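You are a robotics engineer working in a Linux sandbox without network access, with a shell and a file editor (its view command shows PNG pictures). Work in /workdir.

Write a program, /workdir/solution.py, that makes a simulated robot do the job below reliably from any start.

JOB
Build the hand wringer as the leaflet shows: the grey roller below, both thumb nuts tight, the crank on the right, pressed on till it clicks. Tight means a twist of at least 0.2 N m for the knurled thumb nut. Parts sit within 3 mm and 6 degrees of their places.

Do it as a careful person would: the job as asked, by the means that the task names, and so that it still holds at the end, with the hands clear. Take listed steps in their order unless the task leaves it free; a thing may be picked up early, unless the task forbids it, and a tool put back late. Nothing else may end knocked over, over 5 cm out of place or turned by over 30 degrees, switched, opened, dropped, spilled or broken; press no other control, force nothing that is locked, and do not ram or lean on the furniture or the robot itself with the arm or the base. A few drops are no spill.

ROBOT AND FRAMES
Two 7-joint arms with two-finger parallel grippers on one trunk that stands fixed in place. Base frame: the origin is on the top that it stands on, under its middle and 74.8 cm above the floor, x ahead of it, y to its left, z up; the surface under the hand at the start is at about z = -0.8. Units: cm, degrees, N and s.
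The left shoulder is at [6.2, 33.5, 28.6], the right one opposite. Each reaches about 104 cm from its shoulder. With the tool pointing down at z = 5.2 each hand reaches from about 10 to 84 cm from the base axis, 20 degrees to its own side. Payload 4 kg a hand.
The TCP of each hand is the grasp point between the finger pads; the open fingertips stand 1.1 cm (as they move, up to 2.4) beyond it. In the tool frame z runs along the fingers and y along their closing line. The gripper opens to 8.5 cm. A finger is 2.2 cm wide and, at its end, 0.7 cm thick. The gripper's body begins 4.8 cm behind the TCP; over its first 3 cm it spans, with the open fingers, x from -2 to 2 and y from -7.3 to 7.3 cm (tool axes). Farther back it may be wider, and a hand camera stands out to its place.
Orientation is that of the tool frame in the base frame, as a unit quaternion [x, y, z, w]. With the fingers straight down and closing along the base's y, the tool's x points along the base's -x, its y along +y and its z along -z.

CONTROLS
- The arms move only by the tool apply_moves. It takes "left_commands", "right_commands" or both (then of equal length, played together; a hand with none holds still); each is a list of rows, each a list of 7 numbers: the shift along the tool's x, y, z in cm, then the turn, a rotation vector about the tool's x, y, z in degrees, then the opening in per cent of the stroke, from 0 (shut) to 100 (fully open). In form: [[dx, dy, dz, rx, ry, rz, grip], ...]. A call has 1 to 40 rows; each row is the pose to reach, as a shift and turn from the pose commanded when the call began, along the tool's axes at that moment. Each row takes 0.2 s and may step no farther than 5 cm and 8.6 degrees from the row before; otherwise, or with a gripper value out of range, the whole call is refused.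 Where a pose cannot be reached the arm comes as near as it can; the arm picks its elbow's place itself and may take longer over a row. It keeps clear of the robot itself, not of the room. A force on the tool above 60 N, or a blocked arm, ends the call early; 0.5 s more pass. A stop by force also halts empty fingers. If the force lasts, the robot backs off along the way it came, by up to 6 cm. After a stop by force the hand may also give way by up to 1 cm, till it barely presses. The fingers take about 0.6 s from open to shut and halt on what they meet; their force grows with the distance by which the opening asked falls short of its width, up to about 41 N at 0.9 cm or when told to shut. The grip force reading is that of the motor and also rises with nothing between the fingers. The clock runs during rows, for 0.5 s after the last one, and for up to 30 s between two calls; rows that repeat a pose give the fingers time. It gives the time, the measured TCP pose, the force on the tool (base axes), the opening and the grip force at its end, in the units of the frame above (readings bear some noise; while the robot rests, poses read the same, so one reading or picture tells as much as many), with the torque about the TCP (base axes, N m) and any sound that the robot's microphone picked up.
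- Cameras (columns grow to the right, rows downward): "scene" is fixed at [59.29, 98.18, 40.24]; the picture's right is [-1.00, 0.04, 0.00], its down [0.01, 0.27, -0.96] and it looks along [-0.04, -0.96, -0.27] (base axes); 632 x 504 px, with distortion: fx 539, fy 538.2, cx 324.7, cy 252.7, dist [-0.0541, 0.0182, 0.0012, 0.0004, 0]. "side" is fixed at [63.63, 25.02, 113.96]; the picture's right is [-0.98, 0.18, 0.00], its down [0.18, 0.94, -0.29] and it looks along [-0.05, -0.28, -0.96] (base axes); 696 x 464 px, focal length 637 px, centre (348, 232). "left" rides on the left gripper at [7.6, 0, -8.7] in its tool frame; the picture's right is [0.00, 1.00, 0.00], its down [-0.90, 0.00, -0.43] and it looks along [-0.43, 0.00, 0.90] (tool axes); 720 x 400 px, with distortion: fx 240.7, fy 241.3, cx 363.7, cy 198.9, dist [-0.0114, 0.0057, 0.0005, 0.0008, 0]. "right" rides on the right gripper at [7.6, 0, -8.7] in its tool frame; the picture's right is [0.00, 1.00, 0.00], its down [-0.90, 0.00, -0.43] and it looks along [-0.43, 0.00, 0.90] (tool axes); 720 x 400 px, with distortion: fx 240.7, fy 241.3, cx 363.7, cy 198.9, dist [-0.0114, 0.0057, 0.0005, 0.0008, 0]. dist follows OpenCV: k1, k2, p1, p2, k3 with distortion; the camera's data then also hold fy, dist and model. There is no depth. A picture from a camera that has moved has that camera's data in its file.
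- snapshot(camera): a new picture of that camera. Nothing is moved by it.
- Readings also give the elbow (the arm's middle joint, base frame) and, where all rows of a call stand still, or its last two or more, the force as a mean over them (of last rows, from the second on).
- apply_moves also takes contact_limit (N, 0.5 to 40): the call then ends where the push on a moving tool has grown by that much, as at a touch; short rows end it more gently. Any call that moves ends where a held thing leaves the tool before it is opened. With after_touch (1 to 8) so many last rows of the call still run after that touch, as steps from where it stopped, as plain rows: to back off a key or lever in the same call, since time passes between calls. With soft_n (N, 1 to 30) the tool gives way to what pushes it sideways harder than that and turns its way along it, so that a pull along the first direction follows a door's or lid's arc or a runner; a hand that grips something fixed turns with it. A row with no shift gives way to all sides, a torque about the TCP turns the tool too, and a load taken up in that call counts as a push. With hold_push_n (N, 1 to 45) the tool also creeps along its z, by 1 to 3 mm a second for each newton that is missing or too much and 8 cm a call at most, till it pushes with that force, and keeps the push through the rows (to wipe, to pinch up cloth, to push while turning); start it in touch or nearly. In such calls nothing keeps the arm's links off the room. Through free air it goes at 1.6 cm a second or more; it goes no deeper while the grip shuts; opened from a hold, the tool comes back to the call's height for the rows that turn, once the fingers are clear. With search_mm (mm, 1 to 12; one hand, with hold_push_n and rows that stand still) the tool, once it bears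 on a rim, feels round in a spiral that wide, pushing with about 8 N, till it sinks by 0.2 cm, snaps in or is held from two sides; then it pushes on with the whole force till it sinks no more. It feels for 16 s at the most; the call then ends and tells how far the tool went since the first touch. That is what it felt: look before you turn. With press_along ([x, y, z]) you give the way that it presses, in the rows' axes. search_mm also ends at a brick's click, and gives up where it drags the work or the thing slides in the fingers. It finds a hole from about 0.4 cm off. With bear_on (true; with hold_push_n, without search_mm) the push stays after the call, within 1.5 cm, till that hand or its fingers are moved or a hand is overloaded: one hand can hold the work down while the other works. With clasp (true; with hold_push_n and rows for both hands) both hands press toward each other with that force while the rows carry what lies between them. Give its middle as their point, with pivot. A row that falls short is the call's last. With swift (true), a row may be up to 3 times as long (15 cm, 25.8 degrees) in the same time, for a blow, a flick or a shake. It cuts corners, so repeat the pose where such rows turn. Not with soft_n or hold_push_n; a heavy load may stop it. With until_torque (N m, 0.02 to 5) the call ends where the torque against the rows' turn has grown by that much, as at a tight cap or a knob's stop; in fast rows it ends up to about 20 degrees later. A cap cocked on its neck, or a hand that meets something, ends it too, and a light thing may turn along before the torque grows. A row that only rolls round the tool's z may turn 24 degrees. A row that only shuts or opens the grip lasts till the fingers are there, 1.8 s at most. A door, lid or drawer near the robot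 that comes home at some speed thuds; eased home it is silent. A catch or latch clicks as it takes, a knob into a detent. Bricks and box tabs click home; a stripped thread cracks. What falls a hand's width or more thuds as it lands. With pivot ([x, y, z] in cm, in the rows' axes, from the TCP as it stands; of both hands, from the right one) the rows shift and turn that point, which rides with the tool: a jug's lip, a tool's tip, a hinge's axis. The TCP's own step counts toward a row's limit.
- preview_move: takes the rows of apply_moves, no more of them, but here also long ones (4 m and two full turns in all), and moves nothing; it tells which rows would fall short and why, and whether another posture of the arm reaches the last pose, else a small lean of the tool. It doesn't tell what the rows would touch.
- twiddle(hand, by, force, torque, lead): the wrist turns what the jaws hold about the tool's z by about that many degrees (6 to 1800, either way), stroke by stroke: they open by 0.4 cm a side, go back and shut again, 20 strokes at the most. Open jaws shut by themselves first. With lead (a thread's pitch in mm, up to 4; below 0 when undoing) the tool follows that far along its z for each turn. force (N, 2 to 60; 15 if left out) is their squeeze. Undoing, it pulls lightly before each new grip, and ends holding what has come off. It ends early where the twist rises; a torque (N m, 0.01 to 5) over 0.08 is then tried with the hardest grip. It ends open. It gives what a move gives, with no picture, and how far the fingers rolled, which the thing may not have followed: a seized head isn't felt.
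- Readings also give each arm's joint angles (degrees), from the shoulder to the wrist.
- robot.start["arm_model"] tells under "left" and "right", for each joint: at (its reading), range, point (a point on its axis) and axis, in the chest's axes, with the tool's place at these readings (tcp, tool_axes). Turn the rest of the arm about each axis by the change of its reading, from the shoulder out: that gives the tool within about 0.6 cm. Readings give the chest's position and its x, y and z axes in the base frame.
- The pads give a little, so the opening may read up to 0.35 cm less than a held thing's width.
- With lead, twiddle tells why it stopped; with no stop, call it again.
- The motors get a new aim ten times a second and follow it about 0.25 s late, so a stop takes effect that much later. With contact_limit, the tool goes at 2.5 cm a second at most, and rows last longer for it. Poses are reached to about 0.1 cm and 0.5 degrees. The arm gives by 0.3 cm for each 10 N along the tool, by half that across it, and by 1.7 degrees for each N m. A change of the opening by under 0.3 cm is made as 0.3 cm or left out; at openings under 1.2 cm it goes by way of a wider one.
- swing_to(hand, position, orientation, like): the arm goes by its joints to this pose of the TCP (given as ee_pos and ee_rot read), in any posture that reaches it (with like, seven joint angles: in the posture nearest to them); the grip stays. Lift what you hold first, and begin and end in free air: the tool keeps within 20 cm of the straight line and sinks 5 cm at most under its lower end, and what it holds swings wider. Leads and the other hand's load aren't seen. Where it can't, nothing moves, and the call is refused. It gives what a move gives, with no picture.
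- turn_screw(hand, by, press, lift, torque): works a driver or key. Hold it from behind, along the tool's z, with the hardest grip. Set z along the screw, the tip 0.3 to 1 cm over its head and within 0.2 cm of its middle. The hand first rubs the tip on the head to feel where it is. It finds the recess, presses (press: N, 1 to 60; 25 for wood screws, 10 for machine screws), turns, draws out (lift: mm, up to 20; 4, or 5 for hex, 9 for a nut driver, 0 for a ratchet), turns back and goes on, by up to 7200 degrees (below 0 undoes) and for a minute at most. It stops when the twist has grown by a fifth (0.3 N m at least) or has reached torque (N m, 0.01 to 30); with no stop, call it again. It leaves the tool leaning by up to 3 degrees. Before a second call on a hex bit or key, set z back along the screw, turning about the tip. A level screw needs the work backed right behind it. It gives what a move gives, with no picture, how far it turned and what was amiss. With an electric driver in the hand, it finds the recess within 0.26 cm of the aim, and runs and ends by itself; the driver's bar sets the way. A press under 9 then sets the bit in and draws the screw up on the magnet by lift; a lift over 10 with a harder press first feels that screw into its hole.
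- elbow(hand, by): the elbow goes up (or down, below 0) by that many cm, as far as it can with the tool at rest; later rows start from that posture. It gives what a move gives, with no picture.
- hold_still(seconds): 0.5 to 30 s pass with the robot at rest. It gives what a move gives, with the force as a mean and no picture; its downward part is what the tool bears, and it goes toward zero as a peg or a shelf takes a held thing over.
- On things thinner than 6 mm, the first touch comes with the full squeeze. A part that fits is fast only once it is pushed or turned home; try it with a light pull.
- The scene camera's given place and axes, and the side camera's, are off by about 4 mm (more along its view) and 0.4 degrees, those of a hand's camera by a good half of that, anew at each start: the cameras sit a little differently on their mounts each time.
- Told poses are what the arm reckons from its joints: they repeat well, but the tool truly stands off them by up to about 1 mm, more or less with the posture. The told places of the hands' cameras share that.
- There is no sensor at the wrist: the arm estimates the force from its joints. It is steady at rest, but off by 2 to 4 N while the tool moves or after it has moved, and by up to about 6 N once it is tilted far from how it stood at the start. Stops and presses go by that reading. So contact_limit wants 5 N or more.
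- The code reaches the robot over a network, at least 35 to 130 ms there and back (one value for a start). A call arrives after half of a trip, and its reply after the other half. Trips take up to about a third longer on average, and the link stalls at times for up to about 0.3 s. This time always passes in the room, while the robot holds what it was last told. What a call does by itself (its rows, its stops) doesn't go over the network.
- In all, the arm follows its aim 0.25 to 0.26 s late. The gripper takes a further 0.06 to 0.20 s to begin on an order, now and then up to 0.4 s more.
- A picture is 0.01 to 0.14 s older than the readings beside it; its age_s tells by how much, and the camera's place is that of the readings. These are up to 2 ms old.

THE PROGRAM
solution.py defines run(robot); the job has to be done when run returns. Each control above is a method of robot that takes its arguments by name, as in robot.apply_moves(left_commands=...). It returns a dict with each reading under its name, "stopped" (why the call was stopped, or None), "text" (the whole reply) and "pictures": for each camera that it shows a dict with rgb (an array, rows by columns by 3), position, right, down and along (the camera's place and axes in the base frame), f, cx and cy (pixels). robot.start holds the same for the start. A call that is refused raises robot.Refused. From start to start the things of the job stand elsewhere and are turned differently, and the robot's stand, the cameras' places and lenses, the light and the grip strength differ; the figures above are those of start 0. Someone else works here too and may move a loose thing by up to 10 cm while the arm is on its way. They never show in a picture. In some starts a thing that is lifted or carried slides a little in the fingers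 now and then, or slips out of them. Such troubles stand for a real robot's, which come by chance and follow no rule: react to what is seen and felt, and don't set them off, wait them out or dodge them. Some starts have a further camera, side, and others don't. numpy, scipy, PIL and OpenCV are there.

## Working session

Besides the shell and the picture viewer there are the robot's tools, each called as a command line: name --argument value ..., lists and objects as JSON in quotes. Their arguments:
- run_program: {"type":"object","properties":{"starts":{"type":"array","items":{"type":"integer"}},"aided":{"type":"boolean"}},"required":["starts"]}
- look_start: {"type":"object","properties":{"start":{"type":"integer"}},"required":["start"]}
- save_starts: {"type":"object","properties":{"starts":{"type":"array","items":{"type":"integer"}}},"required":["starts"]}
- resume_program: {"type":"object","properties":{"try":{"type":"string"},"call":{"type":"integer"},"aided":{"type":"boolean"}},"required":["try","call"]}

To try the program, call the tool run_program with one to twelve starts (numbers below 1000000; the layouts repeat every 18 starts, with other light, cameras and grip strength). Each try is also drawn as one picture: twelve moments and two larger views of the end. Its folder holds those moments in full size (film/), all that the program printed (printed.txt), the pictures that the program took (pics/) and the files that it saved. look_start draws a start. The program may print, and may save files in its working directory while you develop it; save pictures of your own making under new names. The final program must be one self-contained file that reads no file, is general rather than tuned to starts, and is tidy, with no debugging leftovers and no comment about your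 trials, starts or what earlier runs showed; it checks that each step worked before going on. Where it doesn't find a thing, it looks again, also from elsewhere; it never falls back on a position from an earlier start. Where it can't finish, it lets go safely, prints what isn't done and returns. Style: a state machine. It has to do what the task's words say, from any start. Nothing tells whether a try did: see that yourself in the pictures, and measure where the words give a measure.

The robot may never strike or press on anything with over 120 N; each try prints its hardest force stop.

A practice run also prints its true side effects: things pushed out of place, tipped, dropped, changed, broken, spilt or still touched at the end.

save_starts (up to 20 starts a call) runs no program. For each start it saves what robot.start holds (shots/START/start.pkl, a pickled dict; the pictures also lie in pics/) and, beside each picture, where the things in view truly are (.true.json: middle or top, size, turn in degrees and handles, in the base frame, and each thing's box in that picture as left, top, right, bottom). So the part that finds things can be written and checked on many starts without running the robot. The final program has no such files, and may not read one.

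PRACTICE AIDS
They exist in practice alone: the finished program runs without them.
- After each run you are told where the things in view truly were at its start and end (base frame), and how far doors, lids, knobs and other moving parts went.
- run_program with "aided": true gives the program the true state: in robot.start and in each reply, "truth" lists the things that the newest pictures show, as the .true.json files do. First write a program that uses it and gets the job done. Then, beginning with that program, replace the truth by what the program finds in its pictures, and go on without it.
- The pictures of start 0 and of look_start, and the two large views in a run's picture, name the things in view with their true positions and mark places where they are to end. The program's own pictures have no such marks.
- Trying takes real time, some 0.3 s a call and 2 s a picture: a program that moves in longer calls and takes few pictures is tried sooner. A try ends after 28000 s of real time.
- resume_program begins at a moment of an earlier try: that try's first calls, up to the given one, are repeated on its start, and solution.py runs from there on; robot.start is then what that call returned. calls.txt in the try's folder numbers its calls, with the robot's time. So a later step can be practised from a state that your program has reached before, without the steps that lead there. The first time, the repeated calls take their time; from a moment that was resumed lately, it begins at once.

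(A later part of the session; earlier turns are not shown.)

```bash
cd /workdir && cat src/60_builder.py
```

```text
# ---------------------------------------------------------------- the state machine

class Builder:
    """Each state is a method that does one step, checks it and returns the next state."""

    PATIENCE = 12
    TOUCH = 8.0
    STIFFNESS = 20.0

    def __init__(self, robot):
        self.arms = Arms(robot)
        self.scene = Scene([self.arms.kinematics[hand].shoulder for hand in HANDS])
        self.planner = Planner(self.scene, self.arms)
        self.scout = Scout(self.scene, self.arms, self.planner)
        self.first_views = [self.arms.view(camera, robot.start["pictures"][camera]) for camera in (*HANDS, "scene")]
        self.seat, self.transfer, self.in_hand, self.sought = SEATS[0], None, None, None
        self.setbacks = self.attempts = self.surveys = 0
        self.backed = self.clicked = False

    def run(self):
        state = self.find_frame
        while state:
            try:
                state = state()
            except Setback as setback:
                print(f"{self.seat.name}: {setback}")
                self.setbacks += 1
                state = self.recover if self.setbacks < self.PATIENCE else self.give_up

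    # ---- finding things

    def find_frame(self):
        if self.scene.find_frame(self.first_views):
            return self.first_survey
        self.setbacks += 3
        return self.look_elsewhere if self.setbacks < self.PATIENCE else self.give_up

    def look_elsewhere(self):
        self.first_views = []
        for hand, side in zip(HANDS, (1, -1)):
            x, y, yaw = self.arms.random.uniform((38, 18, -70), (55, 30, 70))
            obstacles = Obstacles(self.scene.fixed, [(np.eye(4), (200, 200, 27))], self.arms.body(other(hand)))
            self.arms.travel(hand, shift(x, side * y, 34) @ turn("z", yaw) @ DOWN, obstacles, hand_spheres(FULL_OPENING))
        self.first_views = [self.arms.view(camera) for camera in (*HANDS, "scene")]
        return self.find_frame

    def first_survey(self):
        """Looks over the board, and tunes the cameras' colours and mounts to what is known of it."""
        views = self.scout.survey()
        every = views + self.first_views
        for camera in (*HANDS, "scene"):
            self.arms.gains[camera] = 128 / self.scene.board_colour([view for view in every if view.camera == camera])
        for view in every:
            view.balance(self.arms.gains[view.camera])
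        calibrate([self.scene.frame, self.scene.board], [v for v in every if v.camera in HANDS], self.arms.corrections)
        self.scene.find_fixtures(every)
        self.scene.find_parts(views)
        self.surveys += 1
        return self.choose

    def survey(self):
        views = self.scout.survey()
        if not (self.scene.follow_frame(views) or self.scene.find_frame(views)):
            raise Setback("the frame is not to be seen")
        self.scene.loose = []
        self.scene.find_parts(views)
        self.surveys += 1
        if not any(thing.kind == self.seat.kind for thing in self.scene.loose):
            raise Setback("it is not to be seen")
        return self.choose

    def inspect(self):
        """Looks closely where a part was last believed to be: first at that place, then round it."""
        thing, scene = self.sought, self.scene
        x, y, z = carry(inverse(scene.frame.pose), thing.middle)
        if abs(x) < 16 and abs(y) < 6 and z > 2.5 and thing.kind == self.seat.kind:
            if self._found_at_seat(self.scout.inspect(carry(scene.frame.pose, (self.seat.position[0], 0, 11)), 5)):
                self.sought = None
                return self.choose
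        centre, views = carry(scene.frame.pose, (x, y, 1.5)), []
        for radius in (5, 14):
            views += self.scout.inspect(centre, radius)
            known = list(scene.loose)
            scene.find_parts(views, centre, radius + thing.shape.radius)
            for found in [found for found in scene.loose if found not in known]:
                if found.score < FOUND:
                    scene.loose.remove(found)
                found.score = max(found.score, SURE)
            if any(found.kind == thing.kind and found not in known for found in scene.loose):
                break
        else:
            scene.phantoms.append(thing)
        self.sought = None
        return self.choose

    def _found_at_seat(self, views):
        self.scene.follow_frame(views)
        thing = self.scene.find_at_seat(self.seat, views)
        if thing.score < FOUND:
            return False
        thing.score = SURE
        if self._is_home(thing):
            self._done(thing)
        else:
            self.scene.loose.append(thing)
        return True

    def _is_home(self, thing):
        """Whether a part that is seen at its seat needs nothing more; a picture cannot tell that of a nut."""
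        if thing.kind == "crank":
            return self.clicked and thing.score > LIKELY and self._on_its_way(thing.pose)
        return thing.kind != "nut" and self.scene.is_seated(self.seat, thing)

    def choose(self):
        """Takes the leaflet's next step, once every part has been seen well enough."""
        scene = self.scene
        if len(scene.fitted) == len(SEATS):
            return self.finish
        self.seat = next(seat for seat in SEATS if seat not in scene.fitted)
        doubtful = [thing for thing in scene.loose if thing.score < SURE]
        if doubtful:
            return self._lose(doubtful[0])
        parts = [thing for thing in scene.loose if thing.kind == self.seat.kind]
        if not parts or (scene.missing() and self.surveys < 2):
            return self.survey
        parts = [thing for thing in parts if self._on_its_way(thing.pose)] or parts
        self.transfer = self.planner.plan_any(parts, self.seat)
        return self.drag if np.isinf(self.transfer.cost) else self.approach

    def drag(self):
        """No grasp fits the part where it lies: draws it out into the open under the fingertips."""
        self._lose(self.transfer.thing)
        hand, first, last = self.planner.dragging(self.transfer.thing)
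        self.transfer = self.transfer._replace(hand=hand)
        self.scout.rest(other(hand))
        self.scout.go(hand, shift(z=2) @ first, 0, then=[first, last])
        self.arms.move(hand, shift(z=-0.5) @ first, step=0.15, contact_limit=5)
        self.arms.move(hand, last @ inverse(first) @ self.arms.tool(hand), step=0.3, contact_limit=2 * self.TOUCH)
        self._shift_hand(hand, 2 * UP)
        raise Setback("it lay where no hand could take it")

    def _lose(self, thing):
        self.scene.loose = [known for known in self.scene.loose if known is not thing]
        self.sought, self.in_hand = thing, None
        return self.inspect

    def _on_its_way(self, place):
        out, aside, askew = self.scene.misfit(self.seat, place)
        return -0.5 < out < entry_distance(self.seat) - 0.1 and aside < 0.4 and askew < 14

    # ---- picking up

    def approach(self):
        """Goes to stand off the part and looks whether, and just where, it still lies."""
        _, hand, thing, grasp, start, _, _ = self.transfer
        tool = start @ grasp.tool
        self.scout.rest(other(hand))
        self.scout.go(hand, tool @ shift(z=-Planner.STAND_OFF), self._widest_opening(tool), then=[tool, shift(z=3) @ tool])
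        steps = np.linspace(-1, 1, 15)
        seen = search(thing.kind, [self.arms.view(hand)], self.scene.things(thing), [start], lattice(steps, steps, (0,)),
                      (0.5, 0.5, 0.05, 2, 2, 10), slack=2)
        if seen.score < LIKELY:
            return self._lose(thing)
        distance, angle = apart(seen.pose, start)
        thing.pose = seen.pose
        return self.grip if distance < 0.45 and angle < 8 else self.choose

    def _widest_opening(self, tool):
        around = Obstacles(self.scene.things(self.transfer.thing), self.scene.ground())
        openings = self.transfer.grasp.pinch.width + np.arange(2.0, FINGER_PLAY - 0.1, -0.3)
        gaps = [around.tool_clearance([tool, tool @ shift(z=-2)], hand_spheres(opening), 0.4).min() for opening in openings]
        return openings[np.argmax(gaps)]

    def grip(self):
        _, hand, thing, grasp, _, _, fitting = self.transfer
        tool = thing.pose @ grasp.tool
        way_in = line(self.arms.tool(hand), [tool @ shift(z=-4.5), tool @ shift(z=-1)])
        self.arms.play(hand, way_in + line(way_in[-1], [tool], 0.25), contact_limit=self.TOUCH)
        x, y, z = (inverse(self.arms.tool(hand)) @ tool)[:3, 3]
        if np.linalg.norm([x, y, z]) < 0.35:
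            self.arms.set_fingers(hand, 0)
        self._lose(thing)
        if not self._holding():
            self.planner.failures.append((hand, tool))
            raise Setback("the fingers did not close on it as expected")
        self.in_hand, self.sought, self.attempts = shift(x, 0, z) @ inverse(grasp.tool), None, 0
        if not (fitting and self._on_its_way(thing.pose)):
            return self.lift
        goals = [place @ twin for place in seated_poses(self.seat) for twin in twins(thing.kind)]
        nearest = min(goals, key=lambda goal: apart(self.scene.frame.pose @ goal, thing.pose)[1])
        self.transfer = self.transfer._replace(goal=nearest)
        return self.back_up if thing.kind == "crank" else self.insert

    def _holding(self):
        hand, pinch = self.transfer.hand, self.transfer.grasp.pinch
        return self.arms.asked[hand] == 0 and abs(self.arms.opening(hand) - pinch.width) < (0.35 if pinch.fitting else 0.6)

    def _held(self):
        """The held part where it is now."""
        if not self._holding():
            raise Setback("it slipped out of the fingers")
        self.transfer.thing.pose = self.arms.tool(self.transfer.hand) @ self.in_hand
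        return self.transfer.thing

    def lift(self):
        self._draw_clear()
        self.clicked = False
        return self.carry_over

    def _draw_clear(self):
        """Takes the held part straight out of the frame, or off the board."""
        hand, part = self.transfer.hand, self._held()
        x, y, z = carry(inverse(self.scene.frame.pose) @ part.pose, part.shape.corners).T
        out, aside, _ = self.scene.misfit(self.seat, part.pose)
        if aside < 1:
            self._shift_hand(hand, max(hover_distance(self.seat) - out, 0) * self._way_out())
        else:
            in_frame = ((np.abs(x) < 11.5) & (np.abs(y) < 3)).any()
            self._shift_hand(hand, max((STUD_TOP + 1.5 if in_frame else 6) - z.min(), 0) * UP)

    def _way_out(self):
        return self.scene.frame.pose[:3, :3] @ way_out(self.seat)

    def _shift_hand(self, hand, offset, **options):
        """Moves straight by the offset, or by as much of it as the arm reaches."""
        tool = self.arms.tool(hand)
        for share in (1, 0.75, 0.5, 0.25):
            tools = line(tool, [shift(*(min(share, 0.2) * offset)) @ tool, shift(*(share * offset)) @ tool], 2.0)
            if self.arms.kinematics[hand].follow(self.arms.joints(hand), tools) is not None:
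                break
        return self.arms.play(hand, tools, **options)

    # ---- carrying

    def _tool_at(self, out):
        """The tool pose that holds the part so far out of its goal."""
        if not self.transfer.fitting:
            return shift(z=out) @ self.transfer.goal @ inverse(self.in_hand)
        return shift(*(out * self._way_out())) @ self.scene.frame.pose @ self.transfer.goal @ inverse(self.in_hand)

    def _measure(self):
        """Fits the held part and the frame in one picture, so that the camera's own errors cancel."""
        hand, kind, (grasp, pinch) = self.transfer.hand, self._held().kind, self.transfer.grasp
        views, others = [self.arms.view(hand)], self.scene.things()
        axes = self.arms.tool(hand) @ shift(z=fingertip(pinch.width) - pinch.overlap)
        near, far = np.linspace(-0.2, 0.2, 9), np.linspace(-1.2, 1.2, 25)
        seen = search(kind, views, others, [self.arms.tool(hand) @ inverse(grasp)],
                      lattice(near, near / 2, (0,)) @ axes[:3, :3].T, (0.08, 0.05, 0.06, 0.5, 1.5, 0.5), axes, slack=1)
        slid = search(kind, views, others, axes @ lying("y", *range(-24, 25, 4)) @ inverse(axes) @ seen.pose,
                      lattice(far, (0,), far) @ axes[:3, :3].T, (0.3, 0.03, 0.3, 0.5, 5, 0.5), axes)
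        change = np.linalg.norm(slid.middle - seen.middle) + apart(slid.pose, seen.pose)[1] / 25
        if slid.score > seen.score + (0.1 if kind == "spring" else 0.04) * (1 + change):
            seen = slid
        self.in_hand = inverse(self.arms.tool(hand)) @ seen.pose
        if self.transfer.fitting and not self.scene.follow_frame(views, [seen]):
            self.scene.find_frame(views + [self.arms.view(camera) for camera in (other(hand), "scene")])
            raise Setback("the frame is not where it stood")

    def _has_slid(self):
        distance, angle = apart(inverse(self.in_hand), self.transfer.grasp.tool)
        return distance > 0.35 or angle > 6

    def carry_over(self):
        hand, fitting = self.transfer.hand, self.transfer.fitting
        self.scout.go(hand, self._tool_at(hover_distance(self.seat) if fitting else 3),
                      load=self._held().shape.spheres(self.in_hand), then=[self._tool_at(0)])
        self._measure()
        if self._has_slid():
            return self.replan
        if not fitting:
            return self.set_down
        return self.back_up if self.seat.kind == "crank" else self.align

    def replan(self):
        """Plans anew for the part as it now sits in the fingers."""
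        self.transfer = self.transfer._replace(grasp=self.transfer.grasp._replace(tool=inverse(self.in_hand)))
        transfer = self.planner.plan(self._held(), self.seat, self.transfer)
        if np.isinf(transfer.cost):
            return self.lay_down
        self.transfer, self.attempts = transfer, 0
        return self.carry_over

    def lay_down(self):
        """Lays the part on the board as well as it can be, held as it is."""
        hand, load = self.transfer.hand, self._held().shape.spheres(self.in_hand)
        tool = self.planner.laying(hand, load)
        self.scout.go(hand, shift(z=2) @ tool, load=load, then=[tool])
        self.transfer.thing.pose = tool @ self.in_hand
        self._free_hand()
        return self._lose(self.transfer.thing)

    def set_down(self):
        hand = self.transfer.hand
        way_down = line(self.arms.tool(hand), [self._tool_at(2), self._tool_at(0.5)])
        self.arms.play(hand, way_down + line(way_down[-1], [self._tool_at(-0.3)], 0.1), contact_limit=5)
        part = self._held()
        self._let_go(hand)
        steps = np.linspace(-0.6, 0.6, 9)
        seen = search(part.kind, [self.arms.view(hand)], self.scene.things(), [self.transfer.goal], lattice(steps, steps, (0,)))
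        if seen.score < FOUND:
            return self._lose(part)
        seen.score = SURE
        self.scene.loose.append(seen)
        return self.choose

    def _let_go(self, hand):
        self.in_hand = None
        self.arms.set_fingers(hand, self.arms.opening(hand) + FINGER_PLAY)
        self._shift_hand(hand, -Planner.STAND_OFF * self.arms.tool(hand)[:3, 2])

    # ---- putting in place

    def align(self):
        hand, entry = self.transfer.hand, entry_distance(self.seat)
        if self.seat.kind == "nut":
            self.arms.call("elbow", hand=hand, by=20)
        if self.arms.move(hand, self._tool_at(hover_distance(self.seat) - 1), self._tool_at(entry + 0.5),
                          contact_limit=self.TOUCH):
            raise Setback("it touched something over its seat")
        self._measure()
        return self.insert

    def insert(self):
        """Slides the part in, slowly where it enters and where it lands, until it is felt to bear on its seat."""
        hand, kind, entry = self.transfer.hand, self.seat.kind, entry_distance(self.seat)
        outs = np.r_[np.arange(entry + 0.5, entry - 0.6, -0.15), np.arange(entry - 0.7, 0.6, -0.5)]
        outs = np.r_[outs[outs > 0.5], np.arange(0.4, -0.55, -0.1)]
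        way_in = line(self.arms.tool(hand), [self._tool_at(out) for out in outs[outs < max(self._out(), 0) + 0.1]])
        self.arms.play(hand, way_in, contact_limit=self.TOUCH)
        if kind == "nut" or self._out() > 0.5:
            return self.feel
        return self.press if kind == "crank" else self.release

    def feel(self):
        """The part bears on something short of its seat: feels round for the way in; else lifts it and looks again."""
        hand, tool, out = self.transfer.hand, self.arms.tool(self.transfer.hand), self._out()
        self.attempts += 1
        if self.attempts > 3:
            self._give_up_grasp()
            raise Setback(f"it jams {out:.1f} cm short of its seat")
        self.arms.play(hand, [tool], hold_push_n=self.TOUCH, search_mm=4, press_along=(-self._way_out() @ tool[:3, :3]).tolist())
        if self._out() < out - 0.15 or "two sides" in self.arms.reading["text"]:
            tool, aimed = self.arms.tool(hand), self._tool_at(self._out())
            self.in_hand = shift(*((aimed - tool)[:3, 3] @ tool[:3, :3])) @ self.in_hand
            return self.run_down if self.seat.kind == "nut" else self.insert
        self._shift_hand(hand, (entry_distance(self.seat) + 0.5 - self._out()) * self._way_out())
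        self._measure()
        return self.insert

    def _give_up_grasp(self):
        """Has the part put down and taken in another way before it is tried again."""
        grasp = self.transfer.grasp
        self.planner.failures.append((self.transfer.hand, self._tool_at(0)))
        self.transfer = self.transfer._replace(grasp=grasp._replace(pinch=grasp.pinch._replace(fitting=False)))

    def _out(self):
        return self.scene.misfit(self.seat, self._held().pose)[0]

    def release(self):
        hand, part = self.transfer.hand, self._held()
        self._let_go(hand)
        seen = self.scene.find_at_seat(self.seat, [self.arms.view(hand)])
        return self._done(seen) if self._is_home(seen) else self._lose(part)

    def _done(self, thing):
        place = inverse(self.scene.frame.pose) @ thing.pose
        self.scene.fitted[self.seat] = min(seated_poses(self.seat), key=lambda seated: apart(seated, place)[1])
        self.setbacks, self.sought = 0, None
        return self.choose

    # ---- the thumb nuts

    def run_down(self):
        """Spins the nut down its stud in strokes, pressing lightly so that the thread takes."""
        hand, width, out = self.transfer.hand, self.arms.opening(self.transfer.hand), self._out()
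        self._lose(self._held())
        self._wind_back(width + 1.2)
        rolls, lead = np.r_[np.linspace(0, STROKE, 9), STROKE], THREAD_PITCH * STROKE / 360
        forth = [shift(z=min(roll / 200, 0.15 + lead * roll / STROKE)) @ turn("z", roll) for roll in rolls]
        back = [shift(z=lead) @ turn("z", STROKE - roll) for roll in rolls]
        openings = [width - 0.2] * (len(forth) + 1) + [width + 1.2] * len(back)
        for _ in range(round(min(out, THREAD_RUN) / lead) - 1):
            stopped = self.arms.play(hand, self.arms.tool(hand) @ [*forth, back[0], *back], openings)
            if stopped:
                raise Setback(f"turning it stopped: {stopped}")
        return self.tighten

    def tighten(self):
        """Turns the nut on until the wrist feels more than the twist asked for, and sees that it is down."""
        hand = self.transfer.hand
        if not any(self._twist(STROKE, 1.25 * TIGHT) for _ in range(8)):
            raise Setback("it does not get tight")
        self._twist(30, 1.9 * TIGHT)
        self._shift_hand(hand, 4 * UP)
        seen = self.scene.find_at_seat(self.seat, [self.arms.view(hand)])
        if not self.scene.is_seated(self.seat, seen):
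            raise Setback("it binds before it is down")
        return self._done(seen)

    def _wind_back(self, opening=None):
        """Rolls the open hand back, if the wrist has no room for a stroke."""
        hand, tool = self.transfer.hand, self.arms.tool(self.transfer.hand)
        back = self.arms.kinematics[hand].signs[6] * self.arms.joints(hand)[6] + STROKE / 3
        if back > 60:
            self.arms.play(hand, line(tool, tool @ lying("z", 0, -back / 2, -back), swivel=15), opening)

    def _twist(self, degrees, torque):
        """One stroke; returns whether the twist reached the torque."""
        hand = self.transfer.hand
        self._wind_back()
        stopped = self.arms.call("twiddle", hand=hand, by=degrees, torque=torque, force=20, lead=10 * THREAD_PITCH)
        self.arms.asked[hand] = self.arms.opening(hand)
        if stopped and "torque asked" not in stopped:
            raise Setback(f"turning it stopped: {stopped}")
        return bool(stopped)

    # ---- the crank

    def back_up(self):
        """Sets the other hand against the far end of the shaft, since the frame stands loose."""
        hand, away = other(self.transfer.hand), -self._way_out()
        cost, tool = self.planner.backstop(hand, self.arms.body(self.transfer.hand))
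        if np.isinf(cost):
            self._give_up_grasp()
            raise Setback("no hand can back the frame up")
        self.scout.go(hand, shift(*(Planner.BACK_OFF * away)) @ tool, 0, then=[tool])
        self.backed = True
        self.arms.move(hand, shift(*away) @ tool, tool, step=0.5, contact_limit=self.TOUCH)
        return self.insert if self._on_its_way(self._held().pose) else self.align

    def _back_away(self):
        if self.backed:
            self.backed = False
            self._shift_hand(other(self.transfer.hand), -Planner.BACK_OFF * self._way_out())

    def press(self):
        """Presses ever harder between the two hands until the crank is heard to click, then eases off."""
        self.clicked, self.attempts = any(self._squeeze(push) for push in (8, 14, 19, 24, 28, 32, 36, 40, 43, 45)), 0
        for _ in range(4):
            if self.arms.force(self.transfer.hand) @ self._way_out() > 6:
                self._squeeze(3)
        self._back_away()
        if not self.clicked:
            raise Setback("it did not click")
        return self.turn_down

    def _squeeze(self, push):
        """Moves both hands along the shaft toward that push; returns whether a click was heard."""
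        inward = {self.transfer.hand: -self._way_out(), other(self.transfer.hand): self._way_out()}
        self.arms.nudge_both({hand: way * min((push + self.arms.force(hand) @ way) / self.STIFFNESS, 0.5)
                              for hand, way in inward.items()})
        return any(sound in str(self.arms.reading.get("heard")) for sound in ("snap", "click"))

    def turn_down(self):
        """Lets go and looks at the crank; turns it on by its hub unless it hangs down as in the leaflet."""
        hand, crank, slid = self.transfer.hand, self._held(), shift(*(-self._out() * self._way_out()))
        tool, hub = slid @ self.arms.tool(hand), slid @ crank.pose
        self._lose(crank)
        self._let_go(hand)
        seen = self.scene.find_at_seat(self.seat, [self.arms.view(hand)])
        angle = self._crank_angle(seen.pose if seen.score > LIKELY else hub)
        self.attempts += 1
        if abs(angle) < 2 or self.attempts > 8:
            return self._done(seen) if self._is_home(seen) else self.inspect
        self.arms.move(hand, tool @ shift(z=-3), tool, step=1, contact_limit=self.TOUCH)
        sways = np.linspace(0, -angle, int(abs(angle) / 5) + 2)
        forth = self._arc(hub, sways)
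        back = self._arc(hub, -sways[:len(sways) - len(forth) + 1])
        self.arms.play(hand, back)
        self.arms.set_fingers(hand, 0)
        self.in_hand, self.sought = inverse(back[-1]) @ hub @ turn("x", angle - self._crank_angle(hub)), None
        self.arms.play(hand, back[::-1] + forth)
        return self.turn_down

    def _crank_angle(self, place):
        return np.degrees(rotation_vector(inverse(self.scene.frame.pose) @ place)[0])

    def _arc(self, hub, sways):
        """Tool poses turned about the hub's axis by these angles, as far as the arm gets and stays clear."""
        hand, around = self.transfer.hand, self.scout.obstacles(self.transfer.hand)
        kinematics, joints, arc = self.arms.kinematics[hand], [self.arms.joints(hand)], [self.arms.tool(hand)]
        spheres = hand_spheres(self.arms.opening(hand))
        least = min(around.clearance(*kinematics.spheres(joints, spheres))[0] - 0.05, 0.15)
        for tool in (hub @ lying("x", *sways) @ inverse(hub) @ arc[0])[1:]:
            joints = kinematics.follow(joints[0], [tool])
            if joints is None or lean(tool) < 135 or around.clearance(*kinematics.spheres(joints, spheres))[0] < least:
                break
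            arc.append(tool)
        return arc

    # ---- trouble and the end

    def recover(self):
        """Gets the hands clear after a setback; goes on with the part if it is still held, else looks for it."""
        self._back_away()
        if self.in_hand is not None and self._holding():
            self._draw_clear()
            return self.replan
        if self.in_hand is not None:
            self.transfer.thing.pose = self.arms.tool(self.transfer.hand) @ self.in_hand
            self._lose(self.transfer.thing)
        if self.transfer and self.sought is self.transfer.thing:
            self._free_hand()
        return self.inspect if self.sought else self.choose if self.surveys else self.first_survey

    def _free_hand(self):
        """Lowers whatever is between the fingers until it bears on something, and lets go."""
        hand = self.transfer.hand
        if self.arms.asked[hand] == 0 and self.arms.opening(hand) > 0.2:
            self._shift_hand(hand, -self.arms.tool(hand)[2, 3] * UP, contact_limit=5)
        self._let_go(hand)

    def give_up(self):
        """Puts down what is still held."""
        with contextlib.suppress(Setback):
            self._back_away()
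            if self.in_hand is not None:
                self._draw_clear()
                self.lay_down()
        with contextlib.suppress(Setback):
            if self.transfer:
                self._free_hand()
        return self.finish

    def finish(self):
        """Takes the hands clear and tells what is not done."""
        for hand in HANDS if self.scene.board else ():
            with contextlib.suppress(Setback):
                self.scout.rest(hand)
        left = [seat.name for seat in SEATS if seat not in self.scene.fitted]
        print("Not done: " + ", ".join(left) if left else "The wringer is built.")


def run(robot):
    Builder(robot).run()
```

```bash
cd /workdir && cat src/00_head.py src/35_fit.py src/38_search.py
```

```text
"""Builds the hand wringer with two arms.

Lengths are in cm, angles in degrees, forces in N. A pose is a 4 x 4 matrix. The wringer frame's own
axes are: x to the right (seen from FRONT), y to the back, z up from the board.
"""
import contextlib
import copy
import functools
import itertools
from collections import Counter, namedtuple

import cv2
import numpy as np
from scipy import ndimage
from scipy.spatial import ConvexHull
from scipy.spatial.transform import Rotation

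HANDS = ("left", "right")


class Setback(Exception):
    """A step did not work; the state machine looks again and tries anew."""


# ---------------------------------------------------------------- geometry

def pose(rotation=None, position=(0, 0, 0)):
    matrix = np.eye(4)
    if rotation is not None:
        matrix[:3, :3] = rotation
    matrix[:3, 3] = position
    return matrix


def shift(x=0.0, y=0.0, z=0.0):
    return pose(None, (x, y, z))


def turn(axis, degrees):
    i, j = {"x": (1, 2), "y": (2, 0), "z": (0, 1)}[axis]
    c, s = np.cos(np.radians(degrees)), np.sin(np.radians(degrees))
    matrix = np.eye(4)
    matrix[i, i], matrix[i, j], matrix[j, i], matrix[j, j] = c, -s, s, c
    return matrix


def nudge(step):
    """The pose made of a shift and a rotation vector in radians."""
    return pose(cv2.Rodrigues(np.array(step[3:], float))[0], step[:3])


def inverse(matrix):
    return np.linalg.inv(matrix)


def carry(matrix, points):
    return np.asarray(points, float) @ matrix[:3, :3].T + matrix[:3, 3]


def unit(vectors):
    vectors = np.asarray(vectors, float)
    return vectors / np.maximum(np.linalg.norm(vectors, axis=-1, keepdims=True), 1e-12)


def rotation_vector(matrix):
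    return Rotation.from_matrix(matrix[..., :3, :3]).as_rotvec()


def apart(a, b):
    """Distance and angle between two poses."""
    cosine = (np.trace(a[:3, :3].T @ b[:3, :3]) - 1) / 2
    return np.linalg.norm(a[:3, 3] - b[:3, 3]), np.degrees(np.arccos(np.clip(cosine, -1, 1)))


def lean(matrix):
    """Angle between a pose's z axis and the vertical."""
    return np.degrees(np.arccos(np.clip(matrix[2, 2], -1, 1)))


def line(start, ends, step=4.5, swivel=8.0):
    """Poses along straight lines from start through each of ends."""
    poses = []
    for end in ends:
        distance, angle = apart(start, end)
        count = int(max(1, np.ceil(distance / step), np.ceil(angle / swivel)))
        spin = rotation_vector(inverse(start) @ end)
        for share in np.arange(1, count + 1) / count:
            between = start @ nudge([0, 0, 0, *(spin * share)])
            between[:3, 3] = start[:3, 3] + share * (end[:3, 3] - start[:3, 3])
            poses.append(between)
        start = end
    return poses


# ---------------------------------------------------------------- fitting shapes to pictures

class Thing:
    """Something in the room, the pose that it is believed to have, and how well pictures have borne that out."""

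    def __init__(self, kind, place):
        self.kind, self.shape, self.pose, self.score = kind, SHAPES[kind], place, 0.0

    @property
    def middle(self):
        return carry(self.pose, self.shape.middle)

    def hides(self, view, points, behind=0.0):
        """Whether the thing covers the points, or those that lie so much farther along the same rays."""
        eye, local = (carry(inverse(self.pose), p) for p in (view.pose[:3, 3], points))
        return self.shape.hides(eye, local + behind * unit(local - eye))

    def overlaps(self, other):
        return (other.shape.distances(carry(inverse(other.pose) @ self.pose, self.shape.inner)) < 0.1).mean() > 0.15


def best(*things):
    return max(things, key=lambda thing: thing.score)


def in_sight(view, points, others):
    shown = view.shows(view.project(points))
    for thing in others:
        if shown.any():
            shown[shown] = ~thing.hides(view, points[shown])
    return shown


class Outline:
    """The edges of a thing as one picture should show them; their normals point out of the thing."""

    def __init__(self, thing, view, others=(), most=1500):
        shape, others = thing.shape, [other for other in others if other is not thing]
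        eye = carry(inverse(thing.pose), view.pose[:3, 3])
        seen, rim, thinning = shape.edges_seen(eye, most)
        shown = in_sight(view, carry(thing.pose, np.vstack([shape.points[seen], shape.inner])), others)
        self.inner = carry(thing.pose, shape.inner[shown[len(seen):]])
        self.share = shown[:len(seen)].mean() if len(seen) else 0.0
        seen, rim = seen[shown[:len(seen)]], rim[shown[:len(seen)]]
        local, tangents = shape.points[seen], shape.tangents[seen]
        outward = unit(np.cross(tangents, local - eye))
        outward *= np.where((outward * (shape.normal_a + shape.normal_b)[seen]).sum(1) < 0, -1, 1)[:, None]
        beside = local + outward * (3.2 / view.focal[0] * carry(inverse(view.pose) @ thing.pose, local)[:, 2:])
        rim[rim] = np.isinf(shape.entry(eye, beside[rim])[0])
        self.view, self.paint, self.rim, self.outer = view, shape.paints[0], rim, carry(thing.pose, beside[rim])
        self.points = carry(thing.pose, local)
        self.pixels, self.slopes = view.project(self.points), view.slopes(self.points)
        along, out = ((self.slopes @ (v @ thing.pose[:3, :3].T)[..., None])[..., 0] for v in (tangents, outward))
        self.normals = unit(along)[:, ::-1] * [1, -1]
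        self.normals *= np.where((self.normals * out).sum(1) < 0, -1, 1)[:, None]
        self.lengths = np.linalg.norm(along, axis=1) * shape.lengths[seen] * thinning
        self.bins = np.int32(np.arctan2(*self.normals.T[::-1]) / np.pi * View.BINS + View.BINS + 0.5) % View.BINS

    def matches(self, reach):
        """For each edge sample, how many pixels outward the likeliest edge lies, and how distinct it is."""
        steps = np.arange(-reach - 1.5, reach + 1.51, 0.5)
        places = self.pixels[:, None] + steps[:, None] * self.normals[:, None]
        aside = (self.normals[:, ::-1] * [1, -1])[:, None]
        profiles = sample(self.view.image, np.array([places - aside, places, places + aside]))
        across = np.linalg.norm((profiles[:, :, 2:] - profiles[:, :, :-2]).mean(axis=0), axis=-1)
        along = np.linalg.norm(profiles[2] - profiles[0], axis=-1)[:, 2:-2] / 2
        before, at, after = across[:, :-2], across[:, 1:-1], across[:, 2:]
        distinct = at ** 2 / (at ** 2 + 2 * along ** 2 + 30) * ((at >= before) & (at > after))
        best = (distinct * at ** 0.25 * np.exp(-1.4 * (steps[2:-2] / reach) ** 2)).argmax(axis=1)
        before, at, after, distinct = (a[np.arange(len(best)), best] for a in (before, at, after, distinct))
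        return steps[2:-2][best] + np.clip((after - before) / (2 * at - before - after + 1e-6), -1, 1) / 4, distinct

    def equations(self, reach):
        """Each sample's miss in pixels and its weight in a least-squares fit."""
        misses, distinct = self.matches(reach)
        weights = distinct * np.minimum(self.lengths / 4, 1.5) * np.where(self.rim, 1, 0.6)
        return misses, weights / (1 + (misses / (0.4 * reach)) ** 2) * (1.5 / reach)

    def rates(self, axes):
        """How the samples' pixels move outward with shifts along and turns about the given axes."""
        pulls = (self.normals[:, None] @ self.slopes)[:, 0] @ axes[:3, :3]
        return np.c_[pulls, np.cross(carry(inverse(axes), self.points), pulls)]

    def colour(self, offsets):
        """How well the thing's colour fills the outline and ends there, for each offset of the thing."""
        chart = self.view.paint(self.paint)
        inside, outside = (self.view.look_up(chart, self._shifted(points, offsets)).mean(axis=1) if len(points) else 0.3
                           for points in (self.inner, self.outer))
        return inside - outside

    def scan(self, offsets, slack):
        """A rough agreement with the picture for each offset of the thing."""
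        edges = self.view.look_up(self.view.edges(slack), self._shifted(self.points, offsets), self.bins)
        return np.float32(edges) @ self._importance() + 0.3 * self.colour(offsets)

    def agreement(self):
        """From about 0 where the picture shows nothing of the kind to 1 where every edge is in its place."""
        misses, distinct = self.matches(2.0)
        edges = (np.sqrt(distinct) * np.exp(-0.5 * (misses / 0.8) ** 2)) @ self._importance()
        return 0.7 * edges + 0.3 * np.mean(self.colour(np.zeros((1, 3))))

    def _importance(self):
        """The edges within the outline count nearly as much as the outline, however few they are."""
        totals = np.where(self.rim, self.lengths @ self.rim, self.lengths @ ~self.rim)
        weights = self.lengths / (totals + 0.1 * self.lengths.sum())
        return weights / weights.sum()

    def _shifted(self, points, offsets):
        moves = np.float32(offsets) @ np.float32(self.view.slopes(points)).reshape(-1, 3).T
        return moves.reshape(len(offsets), -1, 2) + np.float32(self.view.project(points))


def outlines(thing, views, others=(), most=1500):
    drawn = (Outline(thing, view, others, most) for view in views)
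    return [outline for outline in drawn if len(outline.points) > 5]


def agreement(thing, views, others=()):
    """How well the pictures bear out a thing's pose; it counts for less where none of them shows much of it."""
    drawn = outlines(thing, views, others)
    if not drawn:
        return 0.0
    mean = np.average([o.agreement() for o in drawn], weights=[o.lengths.sum() ** 2 for o in drawn])
    return mean * min(1.0, 0.4 + 2 * max(o.share for o in drawn))


def stiffness(spread):
    """Weights that hold a fit near its first guess, from spreads in cm and in degrees."""
    return 1 / np.r_[spread[:3], np.radians(spread[3:])] ** 2


def fit(kind, guess, views, others, spread, axes=None, reaches=(4, 3, 3, 2, 2, 1.5)):
    """A thing moved from a guessed pose onto the pictures' edges, by about the spread along and about the axes."""
    thing = Thing(kind, guess)
    axes = shift(*thing.middle) if axes is None else axes
    first, hold, step = inverse(axes) @ thing.pose, np.diag(stiffness(spread)), np.zeros(6)
    if kind in SPIN_AXIS:
        spin = first[:3, SPIN_AXIS[kind]]
        hold[3:, 3:] += 1e8 * np.outer(spin, spin)
    for reach in reaches:
        normal, pull = hold.copy(), -hold @ step
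        for outline in outlines(thing, views, others):
            (misses, weights), rates = outline.equations(reach), outline.rates(axes)
            normal += rates.T @ (weights[:, None] * rates)
            pull += rates.T @ (weights * misses)
        step += np.linalg.solve(normal, pull)
        thing.pose = axes @ nudge(step) @ first
    thing.score = agreement(thing, views, others)
    return thing


def lattice(*axes):
    return np.stack(np.meshgrid(*axes, indexing="ij"), axis=-1).reshape(-1, len(axes))


def pad_strips(view):
    """The grey strips on the finger pads, which tie a hand's camera to its gripper."""
    return [Thing("pad strip", view.tool @ shift(0, side * (view.opening / 2 + 0.435), fingertip(view.opening)))
            for side in (-1, 1)]


def mount_offset(views):
    """Roughly how far a hand's camera sits off its told place, along its own axes."""
    offsets = lattice(np.linspace(-0.6, 0.6, 21), np.linspace(-0.6, 0.6, 21), np.linspace(-1, 1, 21))
    scores = -0.05 * (offsets ** 2).sum(axis=1)
    for view in views[:3]:
        whole = view.unmasked()
        whole.pose = view.told
        for strip in pad_strips(view):
            scores += Outline(strip, whole).scan(-offsets @ view.told[:3, :3].T, 1.0)
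    return offsets[scores.argmax()]


def calibrate(things, views, corrections, spread=(2, 2, 1, 0.02, 0.02, 10)):
    """Fits things that stand level, the hand cameras' mounts and each picture's own small offset all at once."""
    hold = np.concatenate([stiffness([0.3] * 3 + [0.15] * 3)] * 2 + [stiffness([0.03] * 3 + [0.04] * 3)] * len(views)
                          + [stiffness(spread)] * len(things))
    steps, firsts = np.zeros((len(hold) // 6, 6)), [thing.pose for thing in things]
    steps[:2, :3] = [mount_offset([view for view in views if view.camera == hand]) for hand in HANDS]
    for reach in (*np.repeat((8, 6, 4, 3, 2, 1.5), 3), None):
        corrections.update(zip(HANDS, map(nudge, steps)))
        for view, step in zip(views, steps[2:]):
            view.pose = view.told @ corrections[view.camera] @ nudge(step)
        for thing, first, step in zip(things, firsts, steps[2 + len(views):]):
            thing.pose = first @ nudge(step)
        if reach is None:
            return
        normal, pull = np.diag(hold), -hold * steps.ravel()
        for index, view in enumerate(views):
            for thing in (*things, *pad_strips(view)):
                for outline in outlines(thing, [view if thing in things else view.unmasked()], things):
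                    misses, weights = outline.equations(reach if thing in things else min(reach, 3))
                    rates = np.zeros((len(misses), *steps.shape))
                    rates[:, HANDS.index(view.camera)] = -outline.rates(view.pose)
                    if thing in things:
                        rates[:, 2 + index] = -outline.rates(view.pose)
                        rates[:, 2 + len(views) + things.index(thing)] = outline.rates(thing.pose)
                    rates = rates.reshape(len(misses), -1)
                    normal += rates.T @ (weights[:, None] * rates)
                    pull += rates.T @ (weights * misses)
        steps += np.linalg.solve(normal, pull).reshape(-1, 6)

# ---------------------------------------------------------------- searching the pictures

LEVEL, LEANING = (1, 1, 0.03, 0.3, 0.3, 20), (0.5, 0.5, 0.3, 15, 15, 20)
FRAME_KEPT, FRAME_FOUND, LIKELY, FOUND, SURE = 0.33, 0.42, 0.48, 0.54, 0.65


def lying(axis, *angles):
    return [turn(axis, angle) for angle in angles]


# The ways in which each kind of thing comes to rest: first the usual ones, then the rare ones.
RESTS = {
    "liner": (lying("x", 0, 180), lying("x", 90) + lying("y", 90)),
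    "block": (lying("x", 0), lying("x", 25, 58, 90, 122) + lying("y", 25, 60, 90)),
    "spring": (lying("x", 0, 90), lying("x", 45)),
    "nut": (lying("x", 0, 180), lying("x", 46, 90)),
    "bar": (lying("x", 0) + lying("y", 3.5), lying("x", 90, 142, 180)),
    "crank": ([turn("y", -2.3) @ rest for rest in lying("x", 86, -86)], lying("y", -90, 55)),
    "grey roller": (lying("x", 0), []),
    "yellow roller": (lying("x", 0), []),
}
ROUND = ("spring", "nut")


def resting(kind, rest, yaws):
    """Poses of a thing that rests in one way on the plane z = 0, with its middle over the origin."""
    shape = SHAPES[kind]
    x, y, _ = carry(rest, shape.inner.mean(axis=0) if kind in ("crank", "yellow roller") else shape.middle)
    if abs(rest[2, 2]) > 0.9999 and kind in (*ROUND, "liner", "block", "bar", "grey roller", "frame"):
        yaws = yaws[:1] if kind in ROUND else yaws[yaws < yaws[0] + 180]
    return [turn("z", yaw) @ shift(-x, -y, -carry(rest, shape.corners)[:, 2].min()) @ rest for yaw in yaws]


def search(kind, views, others, poses, offsets, spread=LEVEL, axes=None, slack=1.5):
    """The best fit among the poses, each tried at all the offsets."""
    guesses = []
    for place in poses:
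        drawn = outlines(Thing(kind, place), views, others, most=200)
        if drawn:
            scores = sum(o.share * o.scan(offsets, slack) for o in drawn) / (sum(o.share for o in drawn) + 0.2)
            guesses.append((scores.max(), shift(*offsets[scores.argmax()]) @ place))
    reaches = (3 * slack, 3 * slack, 2 * slack, 3, 2, 2, 1.5)
    return best(Thing(kind, poses[0]), *(fit(kind, guess, views, others, spread, axes, reaches)
                                         for _, guess in sorted(guesses, key=lambda guess: -guess[0])[:3]))


def likely_spots(kind, views, known, board, near=(0, 0), radius=np.inf):
    """Places, in the board's axes, where all pictures show the colour of that kind; the likeliest first."""
    shape, cell = SHAPES[kind], 0.5
    heights = {"liner": (0.6, 1.0, 3, 6), "block": (0.1, 1.2, 2.4), "spring": (0.1, 1.1), "bar": (0.2, 1.0),
               "crank": (0.3, 1.2), "frame": (1.0,)}.get(kind, (1.6,))
    xs, ys = np.arange(-55, 55, cell), np.arange(-20, 26, cell)
    grid = lattice(xs, ys, heights)
    points = carry(board.pose, grid)
    pixels = [view.project(points) for view in views]
    paints = np.array([v.look_up(v.paint(shape.paints[0]), p) * v.shows(p) for v, p in zip(views, pixels)])
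    some = np.flatnonzero((paints.max(axis=0) > 0.4) & (np.linalg.norm(grid[:, :2] - near, axis=1) < radius))
    weights = np.array([v.shows(p[some]) * v.focal[0] / 8 / np.linalg.norm(points[some] - v.pose[:3, 3], axis=1)
                        for v, p in zip(views, pixels)])
    for (index, view), thing in itertools.product(enumerate(views), [*known, Thing("floor", board.pose)]):
        weights[index] *= ~thing.hides(view, points[some], 99 if thing.shape.paints[0] == shape.paints[0] else 1.5)
    votes = np.zeros(len(points))
    votes[some] = (weights * paints[:, some]).sum(axis=0) / (weights.sum(axis=0) + 0.3)
    heat = ramp(votes, 0.3, 0.9).reshape(len(xs), len(ys), -1)
    heat = (np.minimum.accumulate(heat, axis=2) if kind == "liner" else heat).mean(axis=2)
    cells, spots = grid[::len(heights), :2].reshape(len(xs), len(ys), 2), []
    for _ in range(8):
        blurred = ndimage.gaussian_filter(heat, 0.25 * shape.radius / cell, mode="constant")
        if blurred.max() < 0.06:
            break
        centre = cells.reshape(-1, 2)[blurred.argmax()]
        for _ in range(3):
            mass = heat * (np.linalg.norm(cells - centre, axis=2) < (1.8 if kind == "block" else shape.radius))
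            centre = np.average(cells.reshape(-1, 2), axis=0, weights=mass.ravel() + 1e-12)
        heat = heat - mass
        spots.append(centre)
    return spots


def identify(kinds, spot, views, known, board, frame):
    """Which of the kinds lies at a spot on the board, on the frame's foot or on the table, and how."""
    centre = carry(board.pose, [[*spot, 1.5]])
    on_foot = (np.abs(carry(inverse(frame.pose), centre)[0, :2]) < FOOT_HALF + 1).all()
    views = sorted((view for view in views if in_sight(view, centre, known)[0]),
                   key=lambda view: np.linalg.norm(centre - view.pose[:3, 3]))
    beyond, found = (np.abs(spot) - BOARD_HALF).max(), Thing("board", board.pose)
    for stage, kind in itertools.product((0, 1), kinds):
        if stage and found.score > SURE + 0.05:
            break
        radius = SHAPES[kind].radius
        steps = np.linspace(-1, 1, 15) * (0.5 + min(0.4 * radius, 3))
        sunk = [0, -0.5, -1] if on_foot else [0] if beyond < -2 else [1] if beyond > radius + 1 else [0, 0.5, 1]
        offsets = lattice(steps, steps, -BOARD_THICKNESS * np.array(sunk)) @ board.pose[:3, :3].T
        for rest in RESTS[kind][stage]:
            poses = resting(kind, rest, np.arange(0, 360, 15 if radius < 4 else 10 if radius < 8 else 5))
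            thing = search(kind, views[:4], known, board.pose @ shift(*spot) @ poses, offsets)
            if thing.score > max(FOUND, found.score) - 0.14 and len(views) > 1:
                leaning = fit(kind, fit(kind, thing.pose, views[:6], known, LEANING).pose, views[:4], known, LEANING)
                leaning.score -= 0.035
                thing = best(thing, leaning)
            thing.score -= 0.03 * (rest[2, 2] < -0.3)
            found = best(found, thing)
    return found
```

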